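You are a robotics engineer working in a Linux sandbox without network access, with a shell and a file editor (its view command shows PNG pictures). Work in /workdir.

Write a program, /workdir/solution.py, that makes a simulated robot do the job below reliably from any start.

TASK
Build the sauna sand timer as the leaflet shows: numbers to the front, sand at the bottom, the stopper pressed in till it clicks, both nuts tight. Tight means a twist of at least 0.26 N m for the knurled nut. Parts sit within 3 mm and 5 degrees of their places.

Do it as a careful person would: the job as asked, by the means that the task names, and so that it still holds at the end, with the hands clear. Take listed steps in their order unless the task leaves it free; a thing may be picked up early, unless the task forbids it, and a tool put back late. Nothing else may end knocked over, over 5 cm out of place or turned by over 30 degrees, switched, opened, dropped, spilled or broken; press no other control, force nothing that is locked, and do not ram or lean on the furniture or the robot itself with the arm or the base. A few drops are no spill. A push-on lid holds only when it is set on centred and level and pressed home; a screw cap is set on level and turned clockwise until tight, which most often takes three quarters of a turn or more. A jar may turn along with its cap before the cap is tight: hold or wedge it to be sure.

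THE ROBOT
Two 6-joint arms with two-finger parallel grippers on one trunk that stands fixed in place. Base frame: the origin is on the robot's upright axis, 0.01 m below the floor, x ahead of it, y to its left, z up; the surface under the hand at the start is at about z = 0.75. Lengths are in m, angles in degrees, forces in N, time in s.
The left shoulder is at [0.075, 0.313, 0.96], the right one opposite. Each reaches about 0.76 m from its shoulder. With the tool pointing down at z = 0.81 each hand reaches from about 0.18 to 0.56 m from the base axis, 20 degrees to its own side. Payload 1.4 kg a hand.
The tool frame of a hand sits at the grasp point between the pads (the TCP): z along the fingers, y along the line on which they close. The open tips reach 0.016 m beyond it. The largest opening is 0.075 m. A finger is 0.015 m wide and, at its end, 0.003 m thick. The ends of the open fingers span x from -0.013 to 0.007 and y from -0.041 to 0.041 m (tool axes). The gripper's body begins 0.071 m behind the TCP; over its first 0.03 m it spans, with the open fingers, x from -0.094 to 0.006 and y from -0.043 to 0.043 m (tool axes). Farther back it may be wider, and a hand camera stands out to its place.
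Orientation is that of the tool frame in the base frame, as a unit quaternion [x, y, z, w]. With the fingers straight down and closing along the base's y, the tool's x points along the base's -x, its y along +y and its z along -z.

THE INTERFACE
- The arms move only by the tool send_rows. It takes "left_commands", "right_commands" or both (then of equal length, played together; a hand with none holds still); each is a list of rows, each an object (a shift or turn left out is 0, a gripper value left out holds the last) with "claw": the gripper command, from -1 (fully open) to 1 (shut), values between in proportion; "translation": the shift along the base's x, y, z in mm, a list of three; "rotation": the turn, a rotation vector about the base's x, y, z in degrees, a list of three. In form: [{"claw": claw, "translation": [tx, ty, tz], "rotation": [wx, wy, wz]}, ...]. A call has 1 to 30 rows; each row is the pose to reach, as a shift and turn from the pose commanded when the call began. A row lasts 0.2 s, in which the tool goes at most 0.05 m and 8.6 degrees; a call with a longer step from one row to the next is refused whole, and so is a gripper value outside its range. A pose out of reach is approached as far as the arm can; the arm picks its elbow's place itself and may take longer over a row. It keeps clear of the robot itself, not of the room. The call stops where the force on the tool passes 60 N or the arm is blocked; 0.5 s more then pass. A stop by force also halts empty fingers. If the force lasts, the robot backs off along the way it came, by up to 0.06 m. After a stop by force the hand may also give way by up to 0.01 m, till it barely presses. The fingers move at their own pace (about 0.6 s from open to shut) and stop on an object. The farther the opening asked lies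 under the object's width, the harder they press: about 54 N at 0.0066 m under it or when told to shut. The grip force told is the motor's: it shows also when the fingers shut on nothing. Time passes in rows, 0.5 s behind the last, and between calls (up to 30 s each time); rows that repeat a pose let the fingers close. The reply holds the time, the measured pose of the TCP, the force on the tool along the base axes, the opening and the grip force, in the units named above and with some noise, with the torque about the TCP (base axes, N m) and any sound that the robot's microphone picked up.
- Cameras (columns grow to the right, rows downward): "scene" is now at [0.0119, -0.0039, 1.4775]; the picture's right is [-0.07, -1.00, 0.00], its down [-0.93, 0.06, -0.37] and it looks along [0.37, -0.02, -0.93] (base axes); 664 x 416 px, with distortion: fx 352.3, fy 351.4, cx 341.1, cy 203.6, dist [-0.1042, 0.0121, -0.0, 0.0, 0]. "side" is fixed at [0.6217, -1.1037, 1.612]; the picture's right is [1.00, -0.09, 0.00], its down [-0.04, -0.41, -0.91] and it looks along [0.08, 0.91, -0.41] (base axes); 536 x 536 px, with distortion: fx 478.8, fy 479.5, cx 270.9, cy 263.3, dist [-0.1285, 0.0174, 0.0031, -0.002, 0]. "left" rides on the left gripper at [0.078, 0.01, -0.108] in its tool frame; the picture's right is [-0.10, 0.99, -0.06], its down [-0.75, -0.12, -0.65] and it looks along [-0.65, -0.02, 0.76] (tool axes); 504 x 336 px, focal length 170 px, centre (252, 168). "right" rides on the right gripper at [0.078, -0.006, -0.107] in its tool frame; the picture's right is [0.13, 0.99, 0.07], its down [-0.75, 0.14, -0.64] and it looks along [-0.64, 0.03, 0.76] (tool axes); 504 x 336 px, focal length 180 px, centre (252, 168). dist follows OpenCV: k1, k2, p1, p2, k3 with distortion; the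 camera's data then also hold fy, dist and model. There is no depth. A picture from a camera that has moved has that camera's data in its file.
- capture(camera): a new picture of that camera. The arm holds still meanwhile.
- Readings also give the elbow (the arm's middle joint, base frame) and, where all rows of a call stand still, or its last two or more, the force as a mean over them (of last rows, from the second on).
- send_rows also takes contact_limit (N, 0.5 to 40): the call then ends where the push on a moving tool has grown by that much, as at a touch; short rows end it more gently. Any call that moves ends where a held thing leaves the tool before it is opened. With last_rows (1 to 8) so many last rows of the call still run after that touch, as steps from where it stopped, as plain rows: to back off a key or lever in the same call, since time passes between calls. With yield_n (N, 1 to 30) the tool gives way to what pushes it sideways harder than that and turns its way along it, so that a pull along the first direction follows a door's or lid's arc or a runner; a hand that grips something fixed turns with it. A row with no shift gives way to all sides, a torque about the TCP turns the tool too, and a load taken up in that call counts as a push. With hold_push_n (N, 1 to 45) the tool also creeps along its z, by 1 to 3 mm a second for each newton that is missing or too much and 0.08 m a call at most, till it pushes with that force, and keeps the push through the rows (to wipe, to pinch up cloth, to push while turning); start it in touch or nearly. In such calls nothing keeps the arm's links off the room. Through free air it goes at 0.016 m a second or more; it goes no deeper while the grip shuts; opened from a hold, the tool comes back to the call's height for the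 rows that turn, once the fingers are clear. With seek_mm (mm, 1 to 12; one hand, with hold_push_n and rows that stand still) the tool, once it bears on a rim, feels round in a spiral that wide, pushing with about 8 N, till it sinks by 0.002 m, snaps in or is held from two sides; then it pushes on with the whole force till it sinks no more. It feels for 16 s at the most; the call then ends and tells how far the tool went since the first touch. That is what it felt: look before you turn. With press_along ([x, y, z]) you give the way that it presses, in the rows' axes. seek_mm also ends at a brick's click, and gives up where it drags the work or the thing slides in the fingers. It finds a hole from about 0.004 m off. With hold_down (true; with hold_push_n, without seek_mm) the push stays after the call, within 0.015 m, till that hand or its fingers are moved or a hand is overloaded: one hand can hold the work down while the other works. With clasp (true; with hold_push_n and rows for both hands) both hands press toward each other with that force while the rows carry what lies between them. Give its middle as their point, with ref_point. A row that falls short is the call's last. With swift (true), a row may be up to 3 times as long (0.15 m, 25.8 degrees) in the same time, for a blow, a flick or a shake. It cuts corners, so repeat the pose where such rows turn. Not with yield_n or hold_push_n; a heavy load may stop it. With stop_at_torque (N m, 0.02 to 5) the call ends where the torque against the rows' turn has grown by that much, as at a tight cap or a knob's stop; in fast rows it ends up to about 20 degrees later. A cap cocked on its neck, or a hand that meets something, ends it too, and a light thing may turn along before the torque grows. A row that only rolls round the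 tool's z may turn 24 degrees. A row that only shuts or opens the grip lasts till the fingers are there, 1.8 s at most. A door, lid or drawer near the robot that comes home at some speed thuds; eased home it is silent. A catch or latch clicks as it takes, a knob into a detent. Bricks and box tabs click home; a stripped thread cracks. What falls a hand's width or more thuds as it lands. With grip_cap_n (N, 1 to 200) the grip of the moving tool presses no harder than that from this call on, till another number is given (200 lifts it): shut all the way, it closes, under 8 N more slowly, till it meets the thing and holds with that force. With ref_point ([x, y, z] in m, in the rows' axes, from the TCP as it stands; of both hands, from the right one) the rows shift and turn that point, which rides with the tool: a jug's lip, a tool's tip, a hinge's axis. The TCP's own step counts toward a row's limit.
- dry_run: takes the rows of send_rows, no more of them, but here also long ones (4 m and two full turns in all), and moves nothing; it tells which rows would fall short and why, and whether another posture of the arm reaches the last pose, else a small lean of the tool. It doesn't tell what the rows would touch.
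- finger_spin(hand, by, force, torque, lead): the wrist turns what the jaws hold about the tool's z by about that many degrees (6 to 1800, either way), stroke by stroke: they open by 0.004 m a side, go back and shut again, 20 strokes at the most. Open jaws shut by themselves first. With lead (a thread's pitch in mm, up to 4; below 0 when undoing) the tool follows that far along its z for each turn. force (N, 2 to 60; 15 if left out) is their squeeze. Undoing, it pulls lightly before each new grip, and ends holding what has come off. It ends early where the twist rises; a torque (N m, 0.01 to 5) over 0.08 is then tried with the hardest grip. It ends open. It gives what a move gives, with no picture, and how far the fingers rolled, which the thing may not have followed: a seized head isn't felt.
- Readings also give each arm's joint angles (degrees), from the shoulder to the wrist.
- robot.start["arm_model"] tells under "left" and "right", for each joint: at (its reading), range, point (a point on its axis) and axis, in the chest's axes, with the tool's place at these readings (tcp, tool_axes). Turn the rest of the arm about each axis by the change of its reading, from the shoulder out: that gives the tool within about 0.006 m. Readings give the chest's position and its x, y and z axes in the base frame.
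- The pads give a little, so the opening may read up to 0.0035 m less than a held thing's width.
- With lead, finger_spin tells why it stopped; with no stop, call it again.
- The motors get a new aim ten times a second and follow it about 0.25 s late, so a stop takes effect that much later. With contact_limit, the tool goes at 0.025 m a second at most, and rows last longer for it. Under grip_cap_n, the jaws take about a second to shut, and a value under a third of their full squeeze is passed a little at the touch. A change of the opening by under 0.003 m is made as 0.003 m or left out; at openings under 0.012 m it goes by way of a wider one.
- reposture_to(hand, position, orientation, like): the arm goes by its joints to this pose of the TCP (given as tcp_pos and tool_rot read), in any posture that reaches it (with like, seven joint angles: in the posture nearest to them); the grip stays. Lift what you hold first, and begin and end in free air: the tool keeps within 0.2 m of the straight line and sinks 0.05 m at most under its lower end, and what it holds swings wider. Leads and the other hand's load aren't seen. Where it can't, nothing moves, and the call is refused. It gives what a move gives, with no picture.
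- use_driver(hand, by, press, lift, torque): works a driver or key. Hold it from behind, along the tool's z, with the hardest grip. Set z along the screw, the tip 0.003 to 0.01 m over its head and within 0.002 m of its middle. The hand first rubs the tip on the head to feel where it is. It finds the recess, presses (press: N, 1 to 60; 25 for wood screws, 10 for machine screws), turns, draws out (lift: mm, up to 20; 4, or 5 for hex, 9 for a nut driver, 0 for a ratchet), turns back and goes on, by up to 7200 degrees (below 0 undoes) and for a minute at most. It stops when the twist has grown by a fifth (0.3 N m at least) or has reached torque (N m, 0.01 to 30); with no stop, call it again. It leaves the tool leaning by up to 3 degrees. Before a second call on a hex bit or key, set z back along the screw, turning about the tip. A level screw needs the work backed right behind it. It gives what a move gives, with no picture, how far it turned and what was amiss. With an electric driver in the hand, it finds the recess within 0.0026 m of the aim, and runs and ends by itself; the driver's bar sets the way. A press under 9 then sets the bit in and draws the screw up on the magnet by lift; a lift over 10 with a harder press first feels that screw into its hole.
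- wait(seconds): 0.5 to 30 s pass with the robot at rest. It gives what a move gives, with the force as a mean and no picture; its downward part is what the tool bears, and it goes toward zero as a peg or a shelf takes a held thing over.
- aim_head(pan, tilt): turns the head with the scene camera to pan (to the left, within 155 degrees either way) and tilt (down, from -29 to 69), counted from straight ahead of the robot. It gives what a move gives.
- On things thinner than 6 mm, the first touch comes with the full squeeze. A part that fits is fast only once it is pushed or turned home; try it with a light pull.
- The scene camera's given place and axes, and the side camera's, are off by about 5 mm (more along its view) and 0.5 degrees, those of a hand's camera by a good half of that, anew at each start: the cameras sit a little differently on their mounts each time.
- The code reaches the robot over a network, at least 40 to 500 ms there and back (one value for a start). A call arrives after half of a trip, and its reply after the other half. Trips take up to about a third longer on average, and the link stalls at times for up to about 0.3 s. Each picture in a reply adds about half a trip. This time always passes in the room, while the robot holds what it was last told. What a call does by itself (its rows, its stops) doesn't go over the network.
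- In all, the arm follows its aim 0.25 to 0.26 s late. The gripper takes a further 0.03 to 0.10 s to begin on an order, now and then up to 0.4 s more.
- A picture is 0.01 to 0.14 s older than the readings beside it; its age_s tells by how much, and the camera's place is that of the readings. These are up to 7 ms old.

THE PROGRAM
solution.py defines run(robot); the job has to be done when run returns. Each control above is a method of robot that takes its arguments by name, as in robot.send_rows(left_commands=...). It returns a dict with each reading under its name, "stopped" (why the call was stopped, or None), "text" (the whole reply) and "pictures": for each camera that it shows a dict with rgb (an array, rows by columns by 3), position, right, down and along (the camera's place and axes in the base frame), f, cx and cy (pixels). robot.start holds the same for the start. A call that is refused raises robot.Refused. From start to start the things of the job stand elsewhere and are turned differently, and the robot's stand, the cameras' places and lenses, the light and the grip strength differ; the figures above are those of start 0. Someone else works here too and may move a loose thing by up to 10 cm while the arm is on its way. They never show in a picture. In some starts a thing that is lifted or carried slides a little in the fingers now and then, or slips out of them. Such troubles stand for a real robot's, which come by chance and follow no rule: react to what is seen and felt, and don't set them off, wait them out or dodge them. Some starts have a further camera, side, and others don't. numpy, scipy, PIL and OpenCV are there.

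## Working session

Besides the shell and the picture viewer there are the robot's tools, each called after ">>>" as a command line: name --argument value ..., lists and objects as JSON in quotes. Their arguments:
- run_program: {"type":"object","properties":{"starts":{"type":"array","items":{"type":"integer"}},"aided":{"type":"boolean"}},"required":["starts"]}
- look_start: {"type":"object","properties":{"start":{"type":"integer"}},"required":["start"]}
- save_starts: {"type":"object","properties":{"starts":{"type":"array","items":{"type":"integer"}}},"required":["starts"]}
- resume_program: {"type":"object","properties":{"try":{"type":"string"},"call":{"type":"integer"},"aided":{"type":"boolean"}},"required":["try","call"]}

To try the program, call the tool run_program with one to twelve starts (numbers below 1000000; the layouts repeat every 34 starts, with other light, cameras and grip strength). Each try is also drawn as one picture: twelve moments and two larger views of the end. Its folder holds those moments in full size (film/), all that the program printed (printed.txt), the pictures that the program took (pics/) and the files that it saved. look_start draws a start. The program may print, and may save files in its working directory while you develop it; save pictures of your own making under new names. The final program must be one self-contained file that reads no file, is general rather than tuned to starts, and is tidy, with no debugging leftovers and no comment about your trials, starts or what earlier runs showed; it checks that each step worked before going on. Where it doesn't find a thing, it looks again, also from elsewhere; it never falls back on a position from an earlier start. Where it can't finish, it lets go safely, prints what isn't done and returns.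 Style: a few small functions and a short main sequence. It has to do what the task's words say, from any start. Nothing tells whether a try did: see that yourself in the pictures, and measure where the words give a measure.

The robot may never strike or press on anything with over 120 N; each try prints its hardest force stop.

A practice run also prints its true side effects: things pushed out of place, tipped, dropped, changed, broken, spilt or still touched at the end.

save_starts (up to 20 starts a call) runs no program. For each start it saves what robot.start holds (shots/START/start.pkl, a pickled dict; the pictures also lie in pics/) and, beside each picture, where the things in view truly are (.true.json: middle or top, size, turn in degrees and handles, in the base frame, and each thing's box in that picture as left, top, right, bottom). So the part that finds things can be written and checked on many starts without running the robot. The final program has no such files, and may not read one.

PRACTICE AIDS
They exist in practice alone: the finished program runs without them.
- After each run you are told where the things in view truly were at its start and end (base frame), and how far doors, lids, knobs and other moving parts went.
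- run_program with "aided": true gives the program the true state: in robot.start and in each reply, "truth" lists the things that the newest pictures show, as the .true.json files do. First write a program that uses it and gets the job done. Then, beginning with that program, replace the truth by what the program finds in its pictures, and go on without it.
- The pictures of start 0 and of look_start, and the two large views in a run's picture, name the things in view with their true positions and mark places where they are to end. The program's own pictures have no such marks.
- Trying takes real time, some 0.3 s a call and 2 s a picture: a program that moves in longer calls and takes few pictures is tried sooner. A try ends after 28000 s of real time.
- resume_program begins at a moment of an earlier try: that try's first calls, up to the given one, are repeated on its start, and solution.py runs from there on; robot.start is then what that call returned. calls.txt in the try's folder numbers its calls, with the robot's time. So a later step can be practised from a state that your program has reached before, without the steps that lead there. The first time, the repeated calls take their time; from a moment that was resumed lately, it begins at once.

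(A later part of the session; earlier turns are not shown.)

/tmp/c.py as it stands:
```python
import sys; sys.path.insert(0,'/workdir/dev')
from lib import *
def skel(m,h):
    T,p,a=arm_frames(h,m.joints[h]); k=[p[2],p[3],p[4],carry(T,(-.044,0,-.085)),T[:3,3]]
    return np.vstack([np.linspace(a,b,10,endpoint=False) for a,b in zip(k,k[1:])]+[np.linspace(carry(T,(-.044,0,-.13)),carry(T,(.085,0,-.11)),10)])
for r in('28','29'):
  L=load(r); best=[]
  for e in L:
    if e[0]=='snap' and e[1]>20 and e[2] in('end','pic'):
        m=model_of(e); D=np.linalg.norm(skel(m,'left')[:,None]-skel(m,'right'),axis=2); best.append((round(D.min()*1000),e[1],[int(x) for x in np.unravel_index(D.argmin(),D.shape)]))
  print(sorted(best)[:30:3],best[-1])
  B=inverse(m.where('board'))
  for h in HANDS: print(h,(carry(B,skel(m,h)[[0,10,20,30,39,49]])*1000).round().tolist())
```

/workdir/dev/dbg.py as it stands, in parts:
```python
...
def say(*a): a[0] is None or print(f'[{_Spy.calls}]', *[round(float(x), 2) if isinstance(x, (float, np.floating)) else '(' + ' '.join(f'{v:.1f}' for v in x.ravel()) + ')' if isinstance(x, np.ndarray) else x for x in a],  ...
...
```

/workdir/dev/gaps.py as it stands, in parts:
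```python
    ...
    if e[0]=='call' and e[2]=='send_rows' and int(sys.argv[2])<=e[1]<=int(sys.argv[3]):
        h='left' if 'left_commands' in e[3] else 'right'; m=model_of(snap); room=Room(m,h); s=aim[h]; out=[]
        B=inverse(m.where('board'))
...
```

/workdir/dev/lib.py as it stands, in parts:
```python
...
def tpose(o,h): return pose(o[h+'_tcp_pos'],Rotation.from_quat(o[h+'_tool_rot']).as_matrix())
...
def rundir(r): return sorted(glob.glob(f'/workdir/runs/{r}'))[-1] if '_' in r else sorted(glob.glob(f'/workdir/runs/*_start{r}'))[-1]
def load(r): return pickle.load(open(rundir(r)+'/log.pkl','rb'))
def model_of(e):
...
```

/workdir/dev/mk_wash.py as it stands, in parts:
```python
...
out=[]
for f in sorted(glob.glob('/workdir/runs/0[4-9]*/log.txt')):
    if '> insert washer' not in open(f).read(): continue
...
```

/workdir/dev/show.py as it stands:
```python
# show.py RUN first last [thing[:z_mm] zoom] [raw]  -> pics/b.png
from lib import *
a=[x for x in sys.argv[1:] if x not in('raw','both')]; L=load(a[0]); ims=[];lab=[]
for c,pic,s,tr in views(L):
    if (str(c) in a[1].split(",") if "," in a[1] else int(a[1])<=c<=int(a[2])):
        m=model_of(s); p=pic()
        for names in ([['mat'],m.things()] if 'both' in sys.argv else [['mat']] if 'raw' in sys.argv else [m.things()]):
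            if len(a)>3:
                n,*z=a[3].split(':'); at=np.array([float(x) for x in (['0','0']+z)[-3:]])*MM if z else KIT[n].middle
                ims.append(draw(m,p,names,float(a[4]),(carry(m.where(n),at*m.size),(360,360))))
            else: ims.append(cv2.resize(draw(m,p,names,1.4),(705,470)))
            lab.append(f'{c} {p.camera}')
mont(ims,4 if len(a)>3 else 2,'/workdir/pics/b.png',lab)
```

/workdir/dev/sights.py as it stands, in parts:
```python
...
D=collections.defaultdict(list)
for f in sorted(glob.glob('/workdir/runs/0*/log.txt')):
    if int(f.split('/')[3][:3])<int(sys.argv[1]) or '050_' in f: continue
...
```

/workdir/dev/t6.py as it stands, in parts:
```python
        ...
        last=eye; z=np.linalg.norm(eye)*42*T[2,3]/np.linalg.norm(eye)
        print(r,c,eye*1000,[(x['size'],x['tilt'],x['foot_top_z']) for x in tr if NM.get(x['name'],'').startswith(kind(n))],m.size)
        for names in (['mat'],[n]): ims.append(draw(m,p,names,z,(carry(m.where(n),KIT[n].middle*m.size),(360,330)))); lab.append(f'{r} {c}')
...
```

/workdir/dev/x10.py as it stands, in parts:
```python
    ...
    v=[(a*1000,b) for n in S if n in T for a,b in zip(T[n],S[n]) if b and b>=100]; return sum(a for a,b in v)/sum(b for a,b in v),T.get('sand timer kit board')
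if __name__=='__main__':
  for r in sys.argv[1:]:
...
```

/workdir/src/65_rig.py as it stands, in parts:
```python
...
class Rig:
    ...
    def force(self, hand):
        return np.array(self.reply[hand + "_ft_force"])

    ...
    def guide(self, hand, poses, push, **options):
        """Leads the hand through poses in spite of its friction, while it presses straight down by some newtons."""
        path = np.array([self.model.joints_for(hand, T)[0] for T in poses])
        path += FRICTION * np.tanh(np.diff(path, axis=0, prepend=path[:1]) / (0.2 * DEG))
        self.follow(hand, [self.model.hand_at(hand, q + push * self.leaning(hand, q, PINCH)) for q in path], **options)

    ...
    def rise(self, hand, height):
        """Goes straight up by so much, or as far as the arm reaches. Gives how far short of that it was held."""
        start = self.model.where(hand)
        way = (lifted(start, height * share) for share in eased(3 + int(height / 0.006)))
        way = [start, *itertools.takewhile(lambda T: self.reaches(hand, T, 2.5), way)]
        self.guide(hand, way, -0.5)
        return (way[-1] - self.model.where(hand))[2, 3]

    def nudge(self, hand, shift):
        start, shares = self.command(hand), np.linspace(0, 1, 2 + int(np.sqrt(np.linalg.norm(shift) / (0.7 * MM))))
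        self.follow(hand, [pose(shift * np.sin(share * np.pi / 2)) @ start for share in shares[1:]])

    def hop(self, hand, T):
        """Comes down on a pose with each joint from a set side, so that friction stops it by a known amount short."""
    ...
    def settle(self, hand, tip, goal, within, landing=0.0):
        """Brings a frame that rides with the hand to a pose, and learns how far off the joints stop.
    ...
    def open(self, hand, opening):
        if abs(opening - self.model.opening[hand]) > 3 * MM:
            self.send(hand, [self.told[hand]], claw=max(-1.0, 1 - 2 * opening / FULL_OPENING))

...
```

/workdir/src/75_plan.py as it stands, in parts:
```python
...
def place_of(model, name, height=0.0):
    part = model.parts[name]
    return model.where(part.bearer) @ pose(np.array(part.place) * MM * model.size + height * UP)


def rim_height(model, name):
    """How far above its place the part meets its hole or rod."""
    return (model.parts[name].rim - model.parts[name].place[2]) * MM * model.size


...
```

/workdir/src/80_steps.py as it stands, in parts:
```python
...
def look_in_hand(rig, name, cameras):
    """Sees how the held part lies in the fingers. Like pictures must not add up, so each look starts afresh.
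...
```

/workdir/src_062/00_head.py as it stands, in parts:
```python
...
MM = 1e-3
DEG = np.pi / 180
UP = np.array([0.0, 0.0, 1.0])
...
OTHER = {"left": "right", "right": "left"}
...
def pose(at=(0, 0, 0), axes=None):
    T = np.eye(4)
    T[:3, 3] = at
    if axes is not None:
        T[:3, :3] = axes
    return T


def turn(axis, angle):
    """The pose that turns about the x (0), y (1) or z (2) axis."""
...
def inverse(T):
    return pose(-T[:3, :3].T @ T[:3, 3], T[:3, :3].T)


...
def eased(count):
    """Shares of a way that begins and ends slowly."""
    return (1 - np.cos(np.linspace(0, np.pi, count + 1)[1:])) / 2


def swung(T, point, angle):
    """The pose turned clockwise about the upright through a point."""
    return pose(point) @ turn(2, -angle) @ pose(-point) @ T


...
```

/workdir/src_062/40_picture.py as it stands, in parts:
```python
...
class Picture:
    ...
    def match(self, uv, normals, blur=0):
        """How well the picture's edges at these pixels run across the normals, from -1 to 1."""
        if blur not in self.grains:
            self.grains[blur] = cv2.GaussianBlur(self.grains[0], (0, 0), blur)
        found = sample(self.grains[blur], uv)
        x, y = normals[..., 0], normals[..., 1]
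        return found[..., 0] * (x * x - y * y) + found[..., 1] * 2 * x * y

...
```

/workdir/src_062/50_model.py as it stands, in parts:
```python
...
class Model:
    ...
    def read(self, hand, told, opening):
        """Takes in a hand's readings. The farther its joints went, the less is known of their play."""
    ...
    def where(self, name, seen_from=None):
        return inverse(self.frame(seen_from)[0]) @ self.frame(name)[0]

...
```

```bash
cd /workdir/dev; export OMP_NUM_THREADS=1 OPENBLAS_NUM_THREADS=1; cat > t_jolt.py <<'E'
from lib import *
import multiprocessing as mp
def one(d):
    out=[]
    try: L=pickle.load(open(d+'/log.pkl','rb'))
    except Exception: return out
    txt=open(d+'/log.txt').read().split('\n'); cur=None; taps=[]
    for l in txt:
        m=re.match(r'\[(\d+)\] > insert (.*)',l)
        if m: cur=m[2]
        m=re.match(r'\[(\d+)\] tap',l)
        if m and cur.startswith('nut'): taps.append((int(m[1]),cur,l))
    C={e[1]:e for e in L if e[0]=='call'}
    def truth(c,step):
        while c in C:
            if C[c][2]=='capture' and C[c][4].get('truth'): return c,C[c][4]['truth']
            c+=step
        return None,None
    for c,name,l in taps:
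        c0,t0=truth(c,-1); c1,t1=truth(c,1)
        if not t0 or not t1: continue
        hand='left' if 'left_commands' in C[c][3] else 'right'
        P=lambda c:(tpose(C[c][4],hand)@pose((0,0,.018)))[:3,3]
        w0=[t for t in t0 if 'washer' in t['name']]; w1=[t for t in t1 if 'washer' in t['name']]
        n0=[t for t in t0 if 'knurled' in t['name'] or t['name'].startswith('nut')]
        cw=c0
        while C[cw][2]!='wait': cw-=1
        if not n0 or not w0: continue
        n=min(n0,key=lambda t:np.linalg.norm(np.array(t['centre'])-P(cw)))
        w=min(w0,key=lambda t:np.linalg.norm(np.array(t['centre'])-P(cw)))
        rel=lambda k:(np.append(n['centre'][:2],n['foot_top_z'][0])+P(k)-P(cw)-np.append(w['centre'][:2],w['foot_top_z'][1]))/MM
        j=[(int(abs((a['yaw']-b['yaw']+180)%360-180)),b['tilt']) for a in w0 for b in w1 if a['name']==b['name'] and np.linalg.norm(np.subtract(a['centre'],b['centre']))<.05]
        f=lambda v:' '.join(f'{x:5.1f}' for x in v)
        out.append(f"{d[14:]:13s} {c:4d} {name} {hand[0]} look {f(rel(cw))} | tap {f(rel(c))} F {f(C[c][4][hand+'_ft_force'])} | turned {f(rel(c+1))} {j}")
    return out
if __name__=='__main__':
    ds=[d for d in sorted(glob.glob('/workdir/runs/0*')) if int(d.split('/')[-1][:3])>=int(sys.argv[1])]
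    for o in mp.Pool(4).map(one,ds,1):
        for l in o: print(l)
E
nproc; python t_jolt.py 57 | cut -c1-170
```

```text
1
060_start114   544 nut 1 l look  -4.0  -0.0   8.0 | tap  -1.0   0.3   6.6 F  -0.6   0.6   1.6 | turned  -5.4  -0.9   7.1 [(9, 0), (65, 0)]
060_start114   712 nut 2 r look -18.0   4.0  13.0 | tap -16.8   1.8   8.0 F   0.6  -0.1   0.7 | turned -13.4  -1.1   6.4 [(1, 0), (1, 0)]
062_start206   440 nut 1 l look  -0.0   1.0  11.0 | tap   0.7   1.0   6.6 F  -1.1   0.3  -0.6 | turned   2.0  -3.9   4.8 [(1, 0), (1, 0)]
062_start206   571 nut 2 l look   1.0  -1.0  11.0 | tap   1.0  -0.8   6.4 F  -0.4  -0.6   1.3 | turned   1.5  -3.4   5.0 [(0, 0), (0, 0)]
062_start213   530 nut 1 l look   1.0  -0.0  11.0 | tap   1.2  -0.1   6.8 F   0.3  -0.2   1.5 | turned   3.6  -3.4   6.5 [(0, 0), (0, 0)]
062_start213   713 nut 2 r look   1.0   0.0  13.0 | tap   2.3   0.4   6.4 F  -0.8  -0.8   1.0 | turned   6.7  -3.3   6.2 [(0, 0), (13, 0)]
062_start226   721 nut 1 r look   5.0   0.0  16.0 | tap   1.3   0.7   6.8 F  -1.3  -1.0   1.5 | turned   3.1  -5.2   4.9 [(2, 1), (7, 1)]
062_start226   941 nut 2 r look  -1.0  -1.0  11.0 | tap  -1.0  -0.8   6.4 F   1.1  -2.7   4.5 | turned   1.2  -6.0   4.9 [(0, 0), (3, 0)]
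062_start37    558 nut 1 l look  -1.0   1.0  12.0 | tap   0.0   0.1   8.6 F  -0.1   0.2   0.4 | turned   1.2  -8.2  -0.6 [(8, 0), (27, 1)]
062_start37    759 nut 2 l look   0.0   2.0  11.0 | tap   0.7  -0.1   7.8 F   0.3   0.6   1.2 | turned  -3.3  -6.1   5.2 [(0, 0), (0, 0)]
063_start214   523 nut 1 r look   2.0  -1.0  12.0 | tap   1.6   0.4   6.8 F  -1.1  -1.4   2.5 | turned   4.0  -3.7   5.3 [(3, 0), (0, 0)]
063_start214   678 nut 2 r look   0.0   0.0  13.0 | tap   0.5   0.6   7.6 F   0.3   0.0   0.3 | turned   2.6  -3.1   5.9 [(0, 0), (11, 0)]
063_start215   489 nut 1 r look   0.0   0.0  13.0 | tap   0.4  -0.4   6.5 F   0.6  -0.3   0.8 | turned   1.2  -4.8   7.3 [(0, 0), (0, 0)]
063_start215   632 nut 2 r look  -0.0  -2.0  12.0 | tap  -0.2  -2.0   5.5 F   0.2  -1.0   1.6 | turned   3.4  -5.4   7.5 [(0, 0), (0, 0)]
063_start221   510 nut 1 r look   0.0  -1.0  11.0 | tap  -0.7  -0.7   5.3 F   0.7  -1.0   0.6 | turned   5.1  -2.3   3.4 [(1, 0), (1, 0)]
063_start221   673 nut 2 r look   0.0  -1.0  12.0 | tap   0.1  -1.2   4.9 F   0.4  -0.6   0.0 | turned   4.6  -5.0   3.5 [(0, 0), (1, 0)]
063_start222   516 nut 1 r look  -0.0  -1.0  12.0 | tap   0.2  -0.7   6.9 F   0.4   0.1   0.2 | turned   3.6  -5.4   6.5 [(1, 0), (1, 1)]
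063_start222   677 nut 2 r look   1.0  -1.0  10.0 | tap   0.7  -0.1   6.1 F   1.5   0.7   2.1 | turned   4.4  -2.7   5.5 [(1, 0), (1, 0)]
063_start222   682 nut 2 r look   1.0  -1.0  10.0 | tap   0.5  -0.6   6.0 F   1.5  -0.1   3.1 | turned   4.1  -3.3   5.3 [(1, 0), (1, 0)]
063_start224   597 nut 1 r look   1.0   0.0  11.0 | tap   1.6   1.6   7.8 F  -0.3  -0.5   3.0 | turned   3.7  -1.8   5.3 [(66, 0), (0, 0)]
063_start224   769 nut 2 r look  -2.0  -0.0   9.0 | tap  -0.5   0.4   9.4 F   0.1   0.0   0.4 | turned   1.4  -2.8   5.4 [(0, 0), (0, 0)]
063_start225   468 nut 1 l look  -0.0   1.0  14.0 | tap   0.1   0.4   7.9 F   0.1  -0.4   2.5 | turned   0.3  -3.2   5.2 [(0, 0), (0, 0)]
063_start225   660 nut 2 r look  -0.0   1.0  14.0 | tap   0.5  -0.2   8.1 F  -0.1  -1.0   0.4 | turned   2.1  -5.2   6.9 [(0, 0), (0, 0)]
064_start204   433 nut 1 l look   0.0   0.0  12.0 | tap   0.8   0.3   7.2 F  -0.5   0.2   2.2 | turned   1.2  -5.0   2.8 [(0, 0), (0, 0)]
064_start204   652 nut 2 l look   1.0  -0.0  12.0 | tap   0.6  -0.3   7.5 F  -0.3  -0.3   1.6 | turned  -0.1  -3.0   4.4 [(0, 0), (0, 0)]
064_start212   415 nut 1 l look   1.0  -1.0  12.0 | tap   0.6  -0.0   6.4 F   0.4   0.8   1.6 | turned   0.1  -2.2   7.7 [(0, 0), (0, 0)]
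064_start212   563 nut 2 r look   1.0  -6.0   7.0 | tap   3.2  -0.6   5.5 F   0.5   0.5   9.1 | turned  10.2  -3.5   6.8 [(0, 3), (0, 4)]
064_start227   456 nut 1 r look  -1.0   0.0  11.0 | tap  -0.5  -0.2   6.4 F  -0.7   0.9   1.0 | turned   5.2  -4.8   3.8 [(0, 0), (0, 0)]
064_start227   658 nut 2 r look  -1.0   0.0  10.0 | tap   1.2  -1.2   6.4 F   1.1  -1.0   3.0 | turned   5.0  -4.0   4.5 [(0, 0), (0, 0)]
064_start228   440 nut 1 l look   0.0   0.0  12.0 | tap  -0.4  -0.6   6.2 F   0.8   0.3   0.8 | turned   0.4  -2.8   9.2 [(34, 7), (9, 39)]
064_start228   624 nut 2 r look   2.0  -1.0   5.0 | tap   2.6   0.0   0.5 F  -0.9   0.4   0.2 | turned   5.7  -3.6  -2.3 [(0, 3), (30, 1)]
064_start229   511 nut 1 l look  -1.0  -1.0  10.0 | tap   0.7  -0.7  13.2 F   1.0  -0.4   0.1 | turned  -0.9  -3.5   5.9 [(0, 0), (9, 60)]
064_start231   528 nut 1 l look  -1.0   1.0  12.0 | tap  -1.8   0.3   6.0 F  -1.0   0.3   1.9 | turned   0.1  -4.0   3.7 [(0, 1), (0, 0)]
064_start231   671 nut 2 r look  -1.0   1.0  13.0 | tap   0.2  -0.8   5.5 F   0.6   0.6  -0.2 | turned   6.9  -8.7   3.8 [(0, 0), (1, 0)]
064_start233   455 nut 1 l look  -0.0  -0.0  10.0 | tap  -0.0  -1.2   6.0 F  -0.1   1.6   0.0 | turned   1.3  -5.8   7.5 [(1, 1), (0, 0)]
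064_start233   605 nut 2 r look  -1.0  -0.0  11.0 | tap  -0.6  -1.2   6.0 F  -0.6   1.1   0.2 | turned   1.5  -4.4   6.2 [(0, 0), (1, 0)]
064_start234   512 nut 1 l look   1.0   0.0  13.0 | tap   0.8  -0.0   7.8 F  -0.5   1.3   0.6 | turned   3.9  -4.3   5.6 [(1, 0), (0, 0)]
064_start234   678 nut 2 r look  -2.0  -2.0  10.0 | tap   0.9  -0.5   7.6 F   0.0  -0.6  -0.1 | turned   5.0  -3.5   6.1 [(0, 0), (2, 0)]
064_start236   516 nut 1 l look   0.0   0.0  10.0 | tap  -0.1  -0.4   7.4 F  -0.3   1.0   3.7 | turned  -6.4  -2.4   8.1 [(4, 1), (3, 0)]
064_start236   726 nut 2 r look   0.0  -1.0  10.0 | tap   0.6  -0.6   7.2 F   0.1  -1.0   0.0 | turned   2.9  -4.6   6.2 [(0, 0), (0, 0)]
064_start237   457 nut 1 l look   1.0   0.0  13.0 | tap  -0.2  -0.6   6.7 F   0.2  -1.4   2.9 | turned  -0.1  -3.5   8.1 [(1, 180), (0, 0)]
064_start237   598 nut 2 r look   1.0   0.0   9.0 | tap   0.6  -1.1   6.5 F   1.6   0.4   3.1 | turned   5.1  -5.3   6.2 [(1, 180), (8, 0)]
```

```bash
cd /workdir/dev; export OMP_NUM_THREADS=1 OPENBLAS_NUM_THREADS=1; cat > t_all.py <<'E'
from lib import *
L=load(sys.argv[1]); cs=[int(x) for x in sys.argv[2].split(',')]
for e in L:
    if e[0]=='call' and e[1] in cs:
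        print(e[1],e[2])
        for t in e[4].get('truth') or []: print('   ',t['name'],t['centre'],t['yaw'],t['tilt'],t['foot_top_z'])
E
python t_all.py 064_start228 439,451,594; python show.py 064_start228 "438,439,450,451,455,677," 0 "crossbar" 2 raw
```

```text
439 capture
    minute scale [0.487, 0.02, 0.804] -90.0 6 [0.752, 0.857]
    sand glass [0.461, 0.019, 0.81] -5.0 0 [0.752, 0.867]
    spindle [0.46, 0.076, 0.813] 173.0 0 [0.764, 0.863]
    spindle [0.461, -0.035, 0.813] -61.0 0 [0.764, 0.863]
    timer crossbar [0.46, 0.02, 0.869] 90.0 0 [0.862, 0.876]
    timer washer [0.46, 0.076, 0.879] 142.0 1 [0.876, 0.881]
    timer washer [0.46, -0.034, 0.879] -64.0 1 [0.876, 0.881]
    rubber stopper [0.46, 0.02, 0.88] -142.0 0 [0.869, 0.891]
    knurled nut [0.46, 0.076, 0.902] 176.0 1 [0.893, 0.911]
    knurled nut [0.357, -0.262, 0.753] -97.0 0 [0.745, 0.762]
    timer base [0.463, 0.02, 0.817] -90.0 0 [0.745, 0.889]
    sand timer kit board [0.431, 0.019, 0.753] -90.0 0 [0.733, 0.774]
    timer leaflet [0.754, -0.055, 0.865] -92.0 0 [0.733, 0.998]
    sauna pail kit board [0.426, 0.019, 0.477] -90.0 0 [0.463, 0.49]
451 capture
    minute scale [0.478, 0.02, 0.804] -90.0 6 [0.752, 0.857]
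    sand glass [0.456, 0.02, 0.81] -7.0 4 [0.752, 0.868]
    spindle [0.46, 0.075, 0.813] 171.0 0 [0.764, 0.863]
    spindle [0.461, -0.035, 0.813] -53.0 0 [0.764, 0.863]
    timer crossbar [0.46, 0.02, 0.872] 90.0 7 [0.862, 0.882]
    timer washer [0.46, 0.075, 0.88] 108.0 7 [0.876, 0.884]
    timer washer [0.461, -0.036, 0.887] -73.0 39 [0.877, 0.897]
    rubber stopper [0.461, 0.02, 0.882] -142.0 7 [0.868, 0.896]
    knurled nut [0.46, 0.075, 0.896] 131.0 0 [0.888, 0.905]
    knurled nut [0.357, -0.262, 0.753] -97.0 0 [0.745, 0.762]
    timer base [0.463, 0.02, 0.817] -90.0 0 [0.745, 0.889]
    sand timer kit board [0.431, 0.019, 0.753] -90.0 0 [0.733, 0.774]
    timer leaflet [0.754, -0.055, 0.865] -92.0 0 [0.733, 0.998]
594 capture
    minute scale [0.478, 0.02, 0.804] -90.0 6 [0.752, 0.857]
    sand glass [0.457, 0.02, 0.81] -8.0 3 [0.752, 0.868]
    spindle [0.461, 0.075, 0.813] 170.0 0 [0.764, 0.863]
    spindle [0.461, -0.035, 0.813] -54.0 0 [0.764, 0.863]
    timer crossbar [0.46, 0.021, 0.873] 89.0 3 [0.862, 0.884]
    timer washer [0.46, 0.076, 0.879] 106.0 3 [0.876, 0.882]
    timer washer [0.46, -0.035, 0.885] -15.0 3 [0.882, 0.888]
    rubber stopper [0.46, 0.021, 0.884] -143.0 3 [0.871, 0.896]
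    knurled nut [0.461, 0.075, 0.891] -114.0 0 [0.882, 0.9]
    knurled nut [0.357, -0.262, 0.753] -97.0 0 [0.745, 0.762]
    timer base [0.463, 0.02, 0.817] -90.0 0 [0.745, 0.889]
    sand timer kit board [0.431, 0.019, 0.753] -90.0 0 [0.733, 0.774]
    timer leaflet [0.754, -0.055, 0.865] -92.0 0 [0.733, 0.998]
```

View /workdir/pics/b.png

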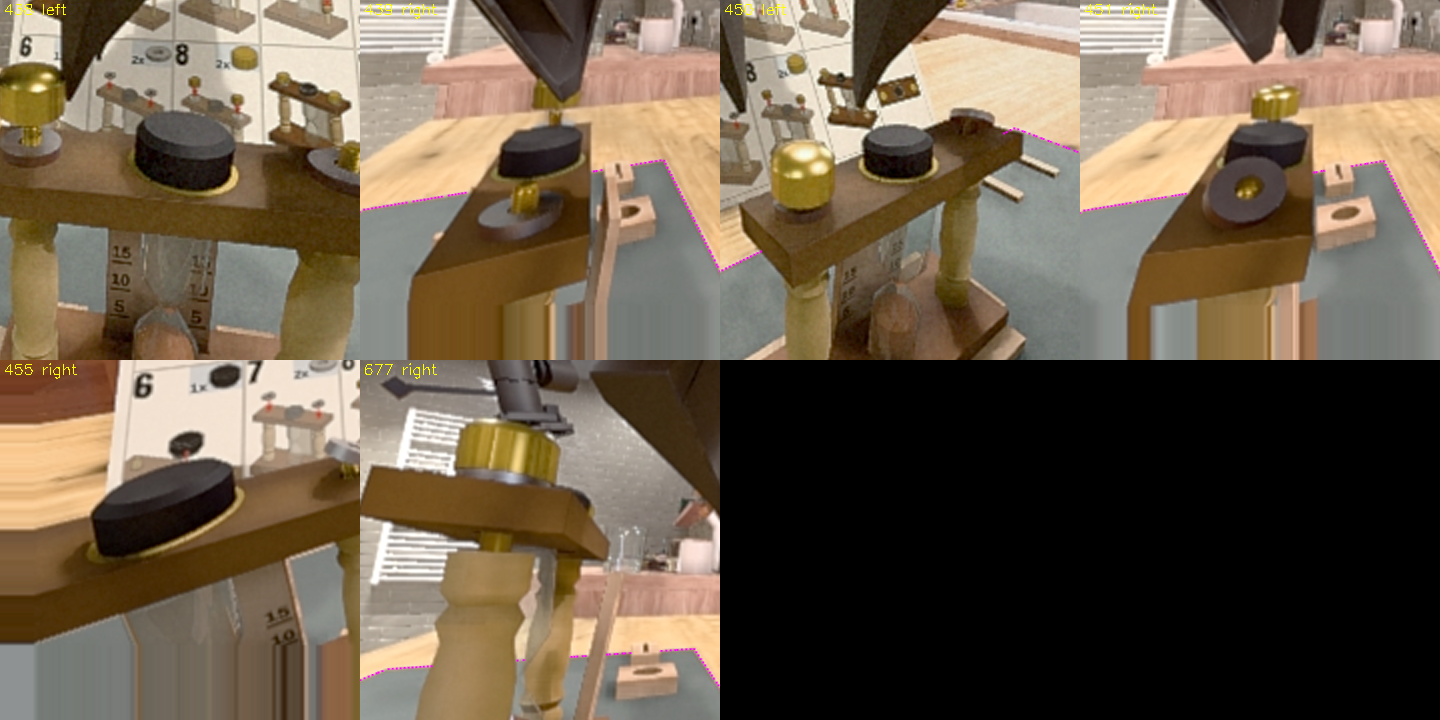

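```bash
cd /workdir/dev; export OMP_NUM_THREADS=1 OPENBLAS_NUM_THREADS=1; cat > t_q.py <<'E'
from lib import *
for r,a,b in (('064_start228',437,450),('064_start229',508,521),('064_start212',551,565)):
  L=load(r)
  for e in L:
    if e[0]=='call' and a<=e[1]<=b:
        h='right' if '212' in r else 'left'; o=e[4]
        print(e[1],e[2],o.get('clock'),len(e[3].get(h+'_commands',[])),'truth' in o and len(o['truth'] or []),list(o.get('pictures',{})),*[o.get(h+k) for k in ('_gripper_width','_ft_force','_ft_torque','_tcp_pos')], [(t['centre'],t['tilt']) for t in o.get('truth') or [] if 'crossbar' in t['name']])
E
python t_q.py; cat build.py; cat c.py; grep -h "turned (" ../runs/06[234]*/log.txt | cut -c1-70 | paste - - 
```

```text
437 wait 944.0 0 14 [] 0.0249 [-0.1, -0.3, 0.2] [0.01, 0.04, -0.01] [0.4526, 0.0655, 0.9183] [([0.46, 0.02, 0.869], 0)]
438 capture None 0 14 ['left'] None None None None [([0.46, 0.02, 0.869], 0)]
439 capture None 0 14 ['right'] None None None None [([0.46, 0.02, 0.869], 0)]
440 send_rows 949.1 12 14 [] 0.0249 [0.8, 0.3, 0.8] [0.04, 0.19, -0.03] [0.4523, 0.0649, 0.9125] [([0.46, 0.02, 0.872], 7)]
441 send_rows 952.9 15 14 [] 0.0249 [-0.2, 0.5, 2.8] [-0.21, -0.02, 0.09] [0.454, 0.0705, 0.9151] [([0.46, 0.02, 0.872], 7)]
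442 send_rows 954.1 2 14 [] 0.0249 [-1.1, 0.5, -1.1] [-0.06, -0.03, -0.04] [0.4549, 0.0704, 0.9166] [([0.46, 0.02, 0.872], 7)]
443 send_rows 955.3 2 14 [] 0.0249 [-1.2, 0.8, -2.7] [0.0, -0.01, -0.02] [0.455, 0.07, 0.9169] [([0.46, 0.02, 0.872], 7)]
444 send_rows 956.5 2 14 [] 0.0249 [1.0, -0.1, -3.3] [0.17, 0.03, -0.04] [0.4551, 0.0703, 0.918] [([0.46, 0.02, 0.872], 7)]
445 send_rows 957.7 2 14 [] 0.0249 [-1.2, 0.9, -4.8] [0.14, -0.06, -0.01] [0.4553, 0.0705, 0.9181] [([0.46, 0.02, 0.872], 7)]
446 send_rows 958.9 2 14 [] 0.0249 [1.2, -0.5, -1.9] [-0.02, -0.08, -0.04] [0.4543, 0.0708, 0.9164] [([0.46, 0.02, 0.872], 7)]
447 send_rows 960.4 2 14 [] 0.0408 [-0.4, 0.5, -0.1] [-0.01, 0.0, 0.0] [0.4543, 0.071, 0.9165] [([0.46, 0.02, 0.872], 7)]
448 send_rows 963.0 9 13 [] 0.0408 [1.6, -1.1, -0.5] [0.03, -0.01, -0.01] [0.4541, 0.0706, 0.9475] [([0.46, 0.02, 0.872], 7)]
449 wait 964.4 0 13 [] 0.0408 [0.2, 0.0, -0.6] [-0.02, -0.03, -0.02] [0.4543, 0.0714, 0.9474] [([0.46, 0.02, 0.872], 7)]
450 capture None 0 13 ['left'] None None None None [([0.46, 0.02, 0.872], 7)]
508 wait 978.2 0 13 [] 0.0234 [0.6, -0.6, 0.4] [-0.01, 0.0, -0.03] [0.5483, 0.0692, 0.9124] [([0.54, 0.023, 0.868], 0)]
509 capture None 0 13 ['left'] None None None None [([0.54, 0.023, 0.868], 0)]
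510 capture None 0 13 ['right'] None None None None [([0.54, 0.023, 0.868], 0)]
511 send_rows 982.2 12 13 [] 0.0234 [1.0, -0.4, 0.1] [0.01, 0.03, 0.0] [0.5499, 0.0696, 0.9155] [([0.54, 0.023, 0.868], 0)]
512 send_rows 985.8 15 13 [] 0.0234 [0.8, 1.3, 0.4] [-0.01, -0.02, 0.03] [0.5511, 0.0741, 0.9084] [([0.538, 0.023, 0.868], 0)]
513 send_rows 986.8 2 13 [] 0.0234 [-0.7, -0.1, -1.4] [0.07, 0.01, -0.02] [0.5515, 0.0738, 0.91] [([0.538, 0.023, 0.868], 0)]
514 send_rows 987.9 2 13 [] 0.0234 [2.2, -0.3, -3.7] [0.01, -0.03, -0.02] [0.5514, 0.0729, 0.9106] [([0.539, 0.023, 0.868], 0)]
515 send_rows 988.9 2 13 [] 0.0234 [-0.4, 0.3, -3.7] [0.03, -0.01, 0.05] [0.5515, 0.0733, 0.9106] [([0.538, 0.023, 0.868], 0)]
516 send_rows 989.9 2 13 [] 0.0234 [0.2, -0.1, -3.8] [0.07, -0.02, 0.02] [0.5517, 0.0732, 0.9109] [([0.539, 0.023, 0.868], 0)]
517 send_rows 990.9 2 13 [] 0.0234 [0.8, 0.6, -0.2] [-0.03, -0.01, -0.02] [0.5509, 0.0729, 0.909] [([0.538, 0.023, 0.868], 0)]
518 send_rows 992.1 2 13 [] 0.0394 [-0.4, -0.5, 0.1] [0.05, -0.01, 0.0] [0.5507, 0.0725, 0.9089] [([0.538, 0.023, 0.868], 0)]
519 send_rows 994.6 9 13 [] 0.0394 [-0.2, -0.2, 0.0] [0.02, -0.04, 0.0] [0.5511, 0.0732, 0.9359] [([0.538, 0.023, 0.868], 0)]
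520 wait 995.6 0 13 [] 0.0394 [0.1, 0.3, -1.4] [0.0, -0.01, 0.0] [0.5511, 0.0732, 0.9359] [([0.538, 0.023, 0.868], 0)]
521 capture None 0 13 ['left'] None None None None [([0.538, 0.023, 0.868], 0)]
551 wait 1156.0 0 13 [] 0.0235 [1.1, -1.0, 0.2] [0.03, 0.01, 0.02] [0.4596, -0.029, 0.9211] [([0.463, 0.029, 0.878], 0)]
552 capture None 0 13 ['right'] None None None None [([0.463, 0.029, 0.878], 0)]
553 capture None 0 13 ['left'] None None None None [([0.463, 0.029, 0.878], 0)]
554 send_rows 1160.0 12 13 [] 0.0235 [0.1, -0.4, 0.7] [0.06, 0.02, 0.03] [0.4596, -0.0297, 0.9143] [([0.463, 0.029, 0.878], 0)]
555 send_rows 1163.1 12 13 [] 0.0235 [1.3, 0.0, 3.9] [-0.02, 0.0, 0.04] [0.4609, -0.0291, 0.9234] [([0.468, 0.034, 0.883], 4)]
556 send_rows 1166.2 12 13 [] 0.0235 [0.9, 0.3, 5.8] [0.02, 0.02, 0.02] [0.4603, -0.0294, 0.9232] [([0.468, 0.034, 0.883], 4)]
557 send_rows 1169.2 12 13 [] 0.0235 [0.3, -0.2, 4.7] [0.0, 0.0, 0.0] [0.4601, -0.029, 0.9231] [([0.468, 0.034, 0.883], 4)]
558 send_rows 1172.3 12 13 [] 0.0235 [0.6, 0.3, 6.0] [0.04, -0.03, 0.04] [0.4608, -0.0291, 0.9229] [([0.468, 0.034, 0.883], 4)]
559 send_rows 1175.3 12 13 [] 0.0235 [-0.1, 0.9, 7.3] [0.0, -0.03, 0.0] [0.4592, -0.0288, 0.9225] [([0.468, 0.034, 0.883], 4)]
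560 wait 1176.5 0 13 [] 0.0235 [0.1, 0.0, 4.6] [-0.01, 0.06, 0.03] [0.4594, -0.0283, 0.9219] [([0.463, 0.035, 0.882], 3)]
561 capture None 0 13 ['right'] None None None None [([0.463, 0.035, 0.882], 3)]
562 capture None 0 13 ['left'] None None None None [([0.463, 0.035, 0.882], 3)]
563 send_rows 1180.3 11 13 [] 0.0235 [0.5, 0.5, 9.1] [-0.12, -0.03, 0.03] [0.4613, -0.0231, 0.9203] [([0.464, 0.034, 0.882], 3)]
564 send_rows 1184.0 15 13 [] 0.0235 [-0.9, 0.5, 3.5] [-0.26, -0.15, 0.07] [0.4647, -0.021, 0.9215] [([0.467, 0.033, 0.884], 3)]
565 send_rows 1185.0 2 13 [] 0.0235 [0.5, 1.0, -2.2] [-0.17, -0.01, 0.02] [0.4659, -0.0216, 0.9222] [([0.467, 0.034, 0.884], 4)]
# build.py [final] | [extra.py] [resume RUN CALL [RUN CALL ...]]
import sys,glob,pickle,zlib,base64,re
a=sys.argv[1:]; s=''.join(open(f).read() for f in sorted(glob.glob('/workdir/src/*.py')))
if 'final' in a:
    s=re.sub(r'^ *say\(.*\n','',s,flags=re.M).rstrip()+'\n'
else:
    for f in a:
        if f.endswith('.py'): s+='\n'+open(f).read()
    st={}
    if 'resume' in a:
      r=a[a.index('resume')+1:]
      for run,c in zip(r[::2],r[1::2]):
        L=pickle.load(open(f'/workdir/runs/{run}/log.pkl','rb'))
        e=[x for x in L if x[0]=='snap' and x[1]==int(c) and x[2] not in('send','pic')] or [x for x in L if x[0]=='snap' and x[1]==int(c)]
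        clock=[x[4]['clock'] for x in L if x[0]=='call' and x[1]<=int(c) and 'clock' in x[4]][-1]
        st[clock]=base64.b64encode(zlib.compress(pickle.dumps((e[-1][1],e[-1][3],e[-1][4])))).decode(); print('state',e[-1][2],clock); del L
    s+=f'\n_STATE={st!r}\n_TRACE="survey mount take insert press tighten search_for read_scale confirm set_down locate back_off straighten rock_back prod_scale come_close".split()\n'+open('/workdir/dev/dbg.py').read()
open('/workdir/solution.py','w').write(s); compile(s,'s','exec')
MINUTES = 110; TROUBLES = 12
[441] turned (0.0 -0.9 5.9) (-0.5 0.5 3.4)	[572] turned (0.8 -0.2 6.2) (-0.5 0.8 2.8)
[531] turned (0.6 1.4 6.3) (-1.4 1.5 4.4)	[714] turned (0.7 1.0 6.6) (-0.1 -0.1 1.6)
[722] turned (-0.6 -5.7 5.0) (-1.3 -1.5 1.3)	[942] turned (0.2 -1.9 5.5) (-0.2 -0.7 -0.7)
[559] turned (0.6 2.2 6.6) (-1.8 0.6 4.2)	[760] turned (1.5 -0.3 6.9) (-2.7 1.6 1.6)
[524] turned (-0.8 1.0 5.9) (-1.5 -2.0 1.3)	[679] turned (-0.2 1.9 6.4) (1.4 0.2 1.4)
[490] turned (-0.2 -0.2 5.7) (0.0 -0.7 1.1)	[633] turned (-0.1 0.7 5.7) (2.0 1.3 5.6)
[511] turned (-0.3 -0.1 5.9) (-1.0 -0.8 -0.6)	[674] turned (0.9 0.5 5.5) (-2.1 -0.6 2.1)
[517] turned (-1.1 0.5 7.1) (-1.5 -3.1 1.1)	[678] turned (0.0 1.2 7.4) (-1.0 -1.0 2.2)
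[683] turned (0.6 0.7 7.4) (0.4 -0.1 0.7)	[598] turned (-2.0 -0.9 7.5) (-1.6 -2.7 1.0)
[770] turned (0.5 0.8 7.4) (-0.8 -0.8 0.1)	[469] turned (0.5 -0.2 7.5) (-1.4 1.1 5.4)
[661] turned (0.2 1.2 8.1) (0.0 -0.8 2.3)	[434] turned (0.5 -0.9 6.8) (-1.6 0.6 1.5)
[653] turned (0.8 -1.1 7.5) (0.1 0.4 2.3)	[416] turned (0.4 -0.2 6.3) (0.2 0.4 4.5)
[564] turned (-4.5 5.6 15.3) (-0.9 0.5 3.5)	[457] turned (-0.1 0.3 7.4) (1.1 0.7 2.5)
[659] turned (0.4 1.3 6.9) (0.5 0.2 4.0)	[441] turned (0.1 -0.4 6.3) (-0.2 0.5 2.8)
[625] turned (0.3 -0.1 5.8) (0.9 0.9 2.2)	[512] turned (-0.9 -3.0 6.1) (0.8 1.3 0.4)
[529] turned (1.1 0.6 5.1) (-1.9 1.3 4.5)	[672] turned (0.7 1.3 5.0) (0.0 -0.3 0.8)
[456] turned (0.6 0.3 5.1) (-0.9 0.2 3.1)	[606] turned (1.8 0.3 6.3) (0.2 0.4 1.5)
[513] turned (-0.1 -0.8 7.1) (-0.5 0.9 4.3)	[679] turned (0.4 2.3 8.0) (-1.7 0.4 1.4)
[517] turned (0.9 -1.8 7.2) (-2.2 1.7 1.9)	[727] turned (0.5 0.7 7.6) (-2.5 -1.1 1.5)
[458] turned (0.6 -0.5 6.2) (-1.6 0.5 3.9)	[599] turned (0.7 1.8 6.3) (-2.0 -2.3 2.7)
```

```bash
cd /workdir/dev; export OMP_NUM_THREADS=1 OPENBLAS_NUM_THREADS=1; grep -n "def swung" -A5 ../src/*.py; grep -n "def eased" -A4 ../src/*.py; cat > e1.py <<'E'
MINUTES=25; TROUBLES=3
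def _tr(rig):
    T=rig.reply['truth']; f=lambda t:'%d,%d,%d/%d/%d'%(*np.round(np.array(t['centre'])*1000),t['yaw'],t['tilt'])
    return ' '.join(k+':'+f(t) for k,s in (('N','knurled'),('W','washer'),('C','crossbar'),('B','timer base'),('S','spindle')) for t in T if s in t['name'] and t['centre'][2]>.8)
def _undo(rig,name):
    model=rig.model; hand=model.parents[name]
    start,foot=model.where(hand),model.where(name)[:3,3]
    rig.guide(hand,[start]+[swung(start,foot,-15*DEG*s) for s in eased(8)],0); say('  back',rig.force(hand),_tr(rig))
    for k in range(2):
        rig.rise(hand,4*MM); say('  up',(inverse(place_of(model,name))@model.where(name))[:3,3]/MM,rig.force(hand),_tr(rig))
def mount(rig,name):
    model=rig.model; hand=model.parents[name]; rim=rim_height(model,name); say('rim',rim/MM)
    R=inverse(place_of(model,name))@model.where(name); spin=turn(2,np.arctan2(R[1,0],R[0,0]))
    at=lambda:(inverse(place_of(model,name))@model.where(name))[:3,3]/MM
    for off in ((0,0),(2,0),(0,2),(-3,0)):
        o=pose(np.append(off,0)*MM)
        rig.settle(hand,model.values[name],o@place_of(model,name,rim+7*MM)@spin,1.5*MM)
        look_in_hand(rig,name,[hand,OTHER[hand]])
        rig.hop(hand,o@place_of(model,name,rim+5*MM)@spin@inverse(model.values[name]))
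        say('TRIAL',off,at(),_tr(rig))
        for k in range(12):
            rig.nudge(hand,-UP*0.8*MM); say('  down',at(),rig.force(hand),_tr(rig))
            if rig.force(hand)[2]>3: break
        _undo(rig,name)
    raise RuntimeError('done')
E
python build.py e1.py resume 064_start228 439
```

```text
../src/00_head.py:92:def swung(T, point, angle):
../src/00_head.py-93-    """The pose turned clockwise about the upright through a point."""
../src/00_head.py-94-    return pose(point) @ turn(2, -angle) @ pose(-point) @ T
../src/00_head.py-95-
../src/00_head.py-96-
../src/00_head.py-97-def tool_pose(at, yaw, pitch):
../src/00_head.py:87:def eased(count):
../src/00_head.py-88-    """Shares of a way that begins and ends slowly."""
../src/00_head.py-89-    return (1 - np.cos(np.linspace(0, np.pi, count + 1)[1:])) / 2
../src/00_head.py-90-
../src/00_head.py-91-
state send 944.0
```

>>> resume_program --try "064_start228" --call 439 --aided true

```text
start 228: the program ran to its end; ended at 1065 s after 73 calls; force stops 0; side effects: timer nut0 is still touched; picture: runs/065_start228/film.png
truly, at the start (base frame, m): minute scale middle [0.519, 0.315, 0.799], turned 90.0 degrees; sand glass middle [0.518, 0.207, 0.804], turned -24.0 degrees; spindle middle [0.389, 0.277, 0.794], turned -160.0 degrees; spindle middle [0.36, 0.218, 0.794], turned -31.0 degrees; timer crossbar middle [0.528, -0.238, 0.758], turned 35.0 degrees; timer washer middle [0.432, -0.217, 0.755], turned 100.0 degrees; timer washer middle [0.434, -0.286, 0.755], turned -96.0 degrees; rubber stopper middle [0.372, -0.134, 0.756], turned -164.0 degrees; knurled nut middle [0.348, -0.203, 0.753], turned 97.0 degrees; knurled nut middle [0.357, -0.262, 0.753], turned -97.0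 degrees; timer base middle [0.463, 0.02, 0.817], turned -90.0 degrees; sand timer kit board middle [0.431, 0.019, 0.753], turned -90.0 degrees
truly, at the end (base frame, m): minute scale middle [0.487, 0.022, 0.81], turned -88.0 degrees; sand glass middle [0.46, 0.02, 0.815], turned -6.0 degrees; spindle middle [0.458, 0.075, 0.823], turned 171.0 degrees; spindle middle [0.461, -0.035, 0.815], turned -51.0 degrees; timer crossbar middle [0.461, 0.017, 0.875], turned 92.0 degrees; timer washer middle [0.459, 0.07, 0.888], turned 112.0 degrees; timer washer middle [0.463, -0.04, 0.88], turned -71.0 degrees; rubber stopper middle [0.461, 0.016, 0.886], turned -141.0 degrees; knurled nut middle [0.458, 0.069, 0.909], turned 159.0 degrees; knurled nut middle [0.357, -0.262, 0.753], turned -97.0 degrees; timer base middle [0.463, 0.021, 0.823], turned -88.0 degrees; sand timer kit board middle [0.431, 0.019, 0.753], turned -90.0 degrees; timer leaflet middle [0.754, -0.055, 0.865], turned -92.0 degrees; sauna pail kit board middle [0.426, 0.019, 0.477], turned -90.0 degrees

    ~~~~~^^^^^^^^^^^
  File "solution.py", line 2384, in f
    try: r = g(*a, **k)
             ~^^^^^^^^^
  File "solution.py", line 2335, in mount
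    raise RuntimeError('done')
RuntimeError: done
```

```bash
cd /workdir; grep -v sight runs/065_start228/log.txt | head -48 | cut -c1-215 | sed 's/ S:.*//'
```

```text
[439] > mount nut 1 0.0 min
[439] rim 7.92
[440]    settle (-0.2 0.7 -0.9) 0.0 0.1 (0.1 -0.2 -0.2 0.1 0.2 0.3)
[442] TRUE scale [0.487, 0.02, 0.804] 6
[443] held (-0.5 -0.0 -0.3) (-0.1 -0.6 0.1) at (-0.5 -1.4 13.8)
[444] TRIAL (0, 0) (0.7 -0.8 12.9) N:459,74,902/176/0 W:460,76,879/142/1 W:460,-34,879/-64/1 C:460,20,869/90/0 B:463,20,817/-90/0
[445]   down (0.8 -0.8 12.0) (0.8 0.3 0.7) N:459,74,901/176/0 W:460,76,879/142/1 W:460,-34,879/-64/1 C:460,20,869/90/0 B:463,20,817/-90/0
[446]   down (0.9 -0.8 11.5) (0.1 -0.2 0.2) N:459,74,901/176/0 W:460,76,879/142/1 W:460,-34,879/-64/1 C:460,20,869/90/0 B:463,20,817/-90/0
[447]   down (1.0 -0.8 11.3) (0.1 0.5 0.3) N:459,74,900/176/0 W:460,76,879/142/1 W:460,-34,879/-64/1 C:460,20,869/90/0 B:463,20,817/-90/0
[448]   down (1.0 -0.8 9.9) (0.2 0.3 0.2) N:459,75,899/176/0 W:460,76,879/142/1 W:460,-34,879/-64/1 C:460,20,869/90/0 B:463,20,817/-90/0
[449]   down (0.6 -0.3 7.9) (1.2 -0.1 0.5) N:459,75,897/178/0 W:459,76,879/144/0 W:460,-35,879/-59/0 C:459,20,869/90/0 B:463,20,817/-90/0
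[450]   down (0.6 -0.3 7.9) (1.0 0.2 -0.7) N:459,75,897/178/0 W:459,76,879/144/0 W:460,-35,879/-59/0 C:459,20,869/90/0 B:463,20,817/-90/0
[451]   down (0.6 -0.2 7.9) (0.2 1.2 -0.4) N:459,75,897/178/0 W:459,76,879/144/0 W:460,-35,879/-59/0 C:459,20,869/90/0 B:463,20,817/-90/0
[452]   down (0.7 -0.1 7.7) (0.9 0.3 1.3) N:459,75,897/178/0 W:459,76,879/144/0 W:460,-35,879/-59/0 C:459,20,869/90/0 B:463,20,817/-90/0
[453]   down (0.7 -0.1 7.7) (-0.9 0.8 0.5) N:459,75,897/178/0 W:459,76,879/144/0 W:460,-35,879/-59/0 C:459,20,869/90/0 B:463,20,817/-90/0
[454]   down (0.7 -0.1 7.6) (0.4 0.3 1.1) N:459,75,897/178/0 W:459,76,879/144/0 W:460,-35,879/-59/0 C:459,20,869/90/0 B:463,20,817/-90/0
[455]   down (0.3 0.3 7.7) (-0.1 0.0 1.9) N:459,75,897/178/0 W:459,76,878/144/0 W:460,-35,879/-59/0 C:459,20,869/90/0 B:463,20,817/-90/0
[456]   down (0.4 0.4 7.7) (0.8 -0.2 3.1) N:460,75,897/178/0 W:460,76,878/144/0 W:460,-35,878/-59/0 C:460,20,869/90/0 B:463,20,817/-90/0
[457]   back (-1.3 0.9 -1.5) N:460,75,897/-179/0 W:460,76,879/145/0 W:461,-35,878/-59/0 C:460,19,869/91/0 B:463,20,817/-89/0
[458]   up (0.3 -0.2 9.6) (0.1 1.3 -3.4) N:460,75,897/-179/0 W:460,76,879/145/0 W:461,-35,878/-59/0 C:460,19,869/91/0 B:463,20,817/-89/0
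[459]   up (0.1 -0.4 9.7) (-1.4 0.7 -1.0) N:459,75,897/-179/0 W:460,76,878/145/0 W:461,-35,878/-59/0 C:460,19,869/91/0 B:463,20,817/-89/0
[460]    settle (-1.5 -0.5 -0.4) 0.0 -0.3 (-0.0 -0.3 0.1 -0.4 0.2 -0.0)
[461]    settle (-0.1 0.3 -0.2) 0.0 -0.3 (0.1 -0.1 -0.3 -0.0 0.4 0.1)
[463] TRUE scale [0.488, 0.02, 0.804] 6
[464] held (-2.2 -0.1 1.2) (-0.0 -0.5 0.1) at (-0.5 1.7 12.9)
[465] TRIAL (2, 0) (-0.6 2.4 13.8) N:462,75,903/167/1 W:460,76,878/145/0 W:461,-35,878/-59/0 C:460,19,869/91/0 B:463,20,817/-89/0
[466]   down (-0.6 2.5 13.6) (0.4 0.0 -0.4) N:462,75,903/167/1 W:460,76,878/145/0 W:461,-35,878/-59/0 C:460,19,869/91/0 B:463,20,817/-89/0
[467]   down (-0.2 2.7 12.6) (0.7 0.5 0.0) N:462,75,902/167/1 W:460,76,878/145/0 W:461,-35,878/-59/0 C:460,19,869/91/0 B:463,20,817/-89/0
[468]   down (-0.1 2.8 11.1) (0.1 0.4 -0.1) N:462,74,901/167/1 W:460,76,878/145/0 W:461,-35,878/-59/0 C:460,19,869/91/0 B:463,20,817/-89/0
[469]   down (-0.1 2.8 11.1) (0.1 -0.8 -0.3) N:462,74,901/167/1 W:460,76,878/145/0 W:461,-35,878/-59/0 C:460,19,869/91/0 B:463,20,817/-89/0
[470]   down (-0.3 2.6 10.4) (1.0 0.4 0.2) N:462,74,900/167/1 W:460,76,878/145/0 W:461,-35,878/-59/0 C:460,19,869/91/0 B:463,20,817/-89/0
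[471]   down (-0.1 2.5 9.5) (0.7 0.4 0.6) N:461,75,899/167/1 W:460,76,878/145/0 W:461,-35,878/-59/0 C:460,19,869/91/0 B:463,20,817/-89/0
[472]   down (-0.9 2.0 7.7) (0.1 0.7 0.3) N:461,75,897/165/0 W:461,76,879/113/0 W:461,-35,879/-68/0 C:461,19,870/90/0 B:463,20,817/-90/0
[473]   down (-0.9 2.1 7.4) (-0.7 0.9 1.0) N:461,75,897/165/0 W:461,76,879/113/0 W:461,-35,879/-68/0 C:461,19,870/90/0 B:463,20,817/-90/0
[474]   down (-0.9 2.1 7.3) (-1.2 1.2 1.2) N:461,75,897/165/0 W:461,76,879/113/0 W:461,-35,879/-68/0 C:461,19,870/90/0 B:463,20,817/-90/0
[475]   down (-0.9 2.1 7.4) (-0.3 -0.2 0.8) N:461,75,897/165/0 W:461,76,879/113/0 W:461,-35,879/-68/0 C:461,19,870/90/0 B:463,20,817/-90/0
[476]   down (-0.8 2.2 7.3) (-2.0 1.3 1.8) N:461,75,897/165/0 W:461,76,879/113/0 W:461,-35,879/-68/0 C:461,19,870/90/0 B:463,20,817/-90/0
[477]   down (-1.1 2.5 7.5) (-0.6 -0.3 2.4) N:461,75,897/165/0 W:461,76,879/113/0 W:461,-35,879/-69/0 C:462,19,870/90/0 B:463,20,817/-90/0
[478]   back (-0.8 2.4 -0.4) N:460,75,897/165/0 W:460,75,878/113/0 W:461,-36,878/-68/0 C:461,19,869/91/0 B:463,20,817/-89/0
[479]   up (-1.2 0.4 8.9) (-1.2 -0.3 -1.9) N:459,75,897/165/0 W:460,75,878/113/0 W:461,-36,878/-68/0 C:461,19,869/91/0 B:463,20,817/-89/0
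[480]   up (-1.5 -0.0 10.9) (0.2 0.0 -1.5) N:459,75,899/165/0 W:460,75,878/113/0 W:461,-36,878/-68/0 C:461,19,869/91/0 B:463,20,817/-89/0
[481]    settle (-0.7 -0.5 0.4) 0.0 0.1 (0.0 -0.2 -0.0 -0.3 0.4 0.1)
[484] held (-2.7 -0.1 1.1) (0.2 -1.1 -0.2) at (-1.7 -2.3 14.8)
[485] TRIAL (0, 2) (-2.5 -0.2 13.0) N:461,77,902/153/1 W:460,75,878/113/0 W:461,-36,878/-68/0 C:461,19,869/91/0 B:463,20,817/-89/0
[486]   down (-3.0 -1.3 9.7) (-0.1 0.3 -1.2) N:459,77,899/153/1 W:460,75,878/113/0 W:461,-36,878/-68/0 C:461,19,869/91/0 B:463,20,817/-89/0
[487]   down (-3.0 -1.2 9.7) (-0.3 0.5 -0.2) N:459,77,899/153/1 W:460,75,878/113/0 W:461,-36,878/-68/0 C:461,19,869/91/0 B:463,20,817/-89/0
[488]   down (-3.0 -1.2 9.7) (-1.0 0.0 0.0) N:459,77,899/153/1 W:460,75,878/113/0 W:461,-36,878/-68/0 C:461,19,869/91/0 B:463,20,817/-89/0
[489]   down (-2.6 -0.7 9.6) (-0.1 1.3 -0.8) N:460,77,899/153/1 W:460,75,878/113/0 W:461,-36,878/-68/0 C:461,19,869/91/0 B:463,20,817/-89/0
```

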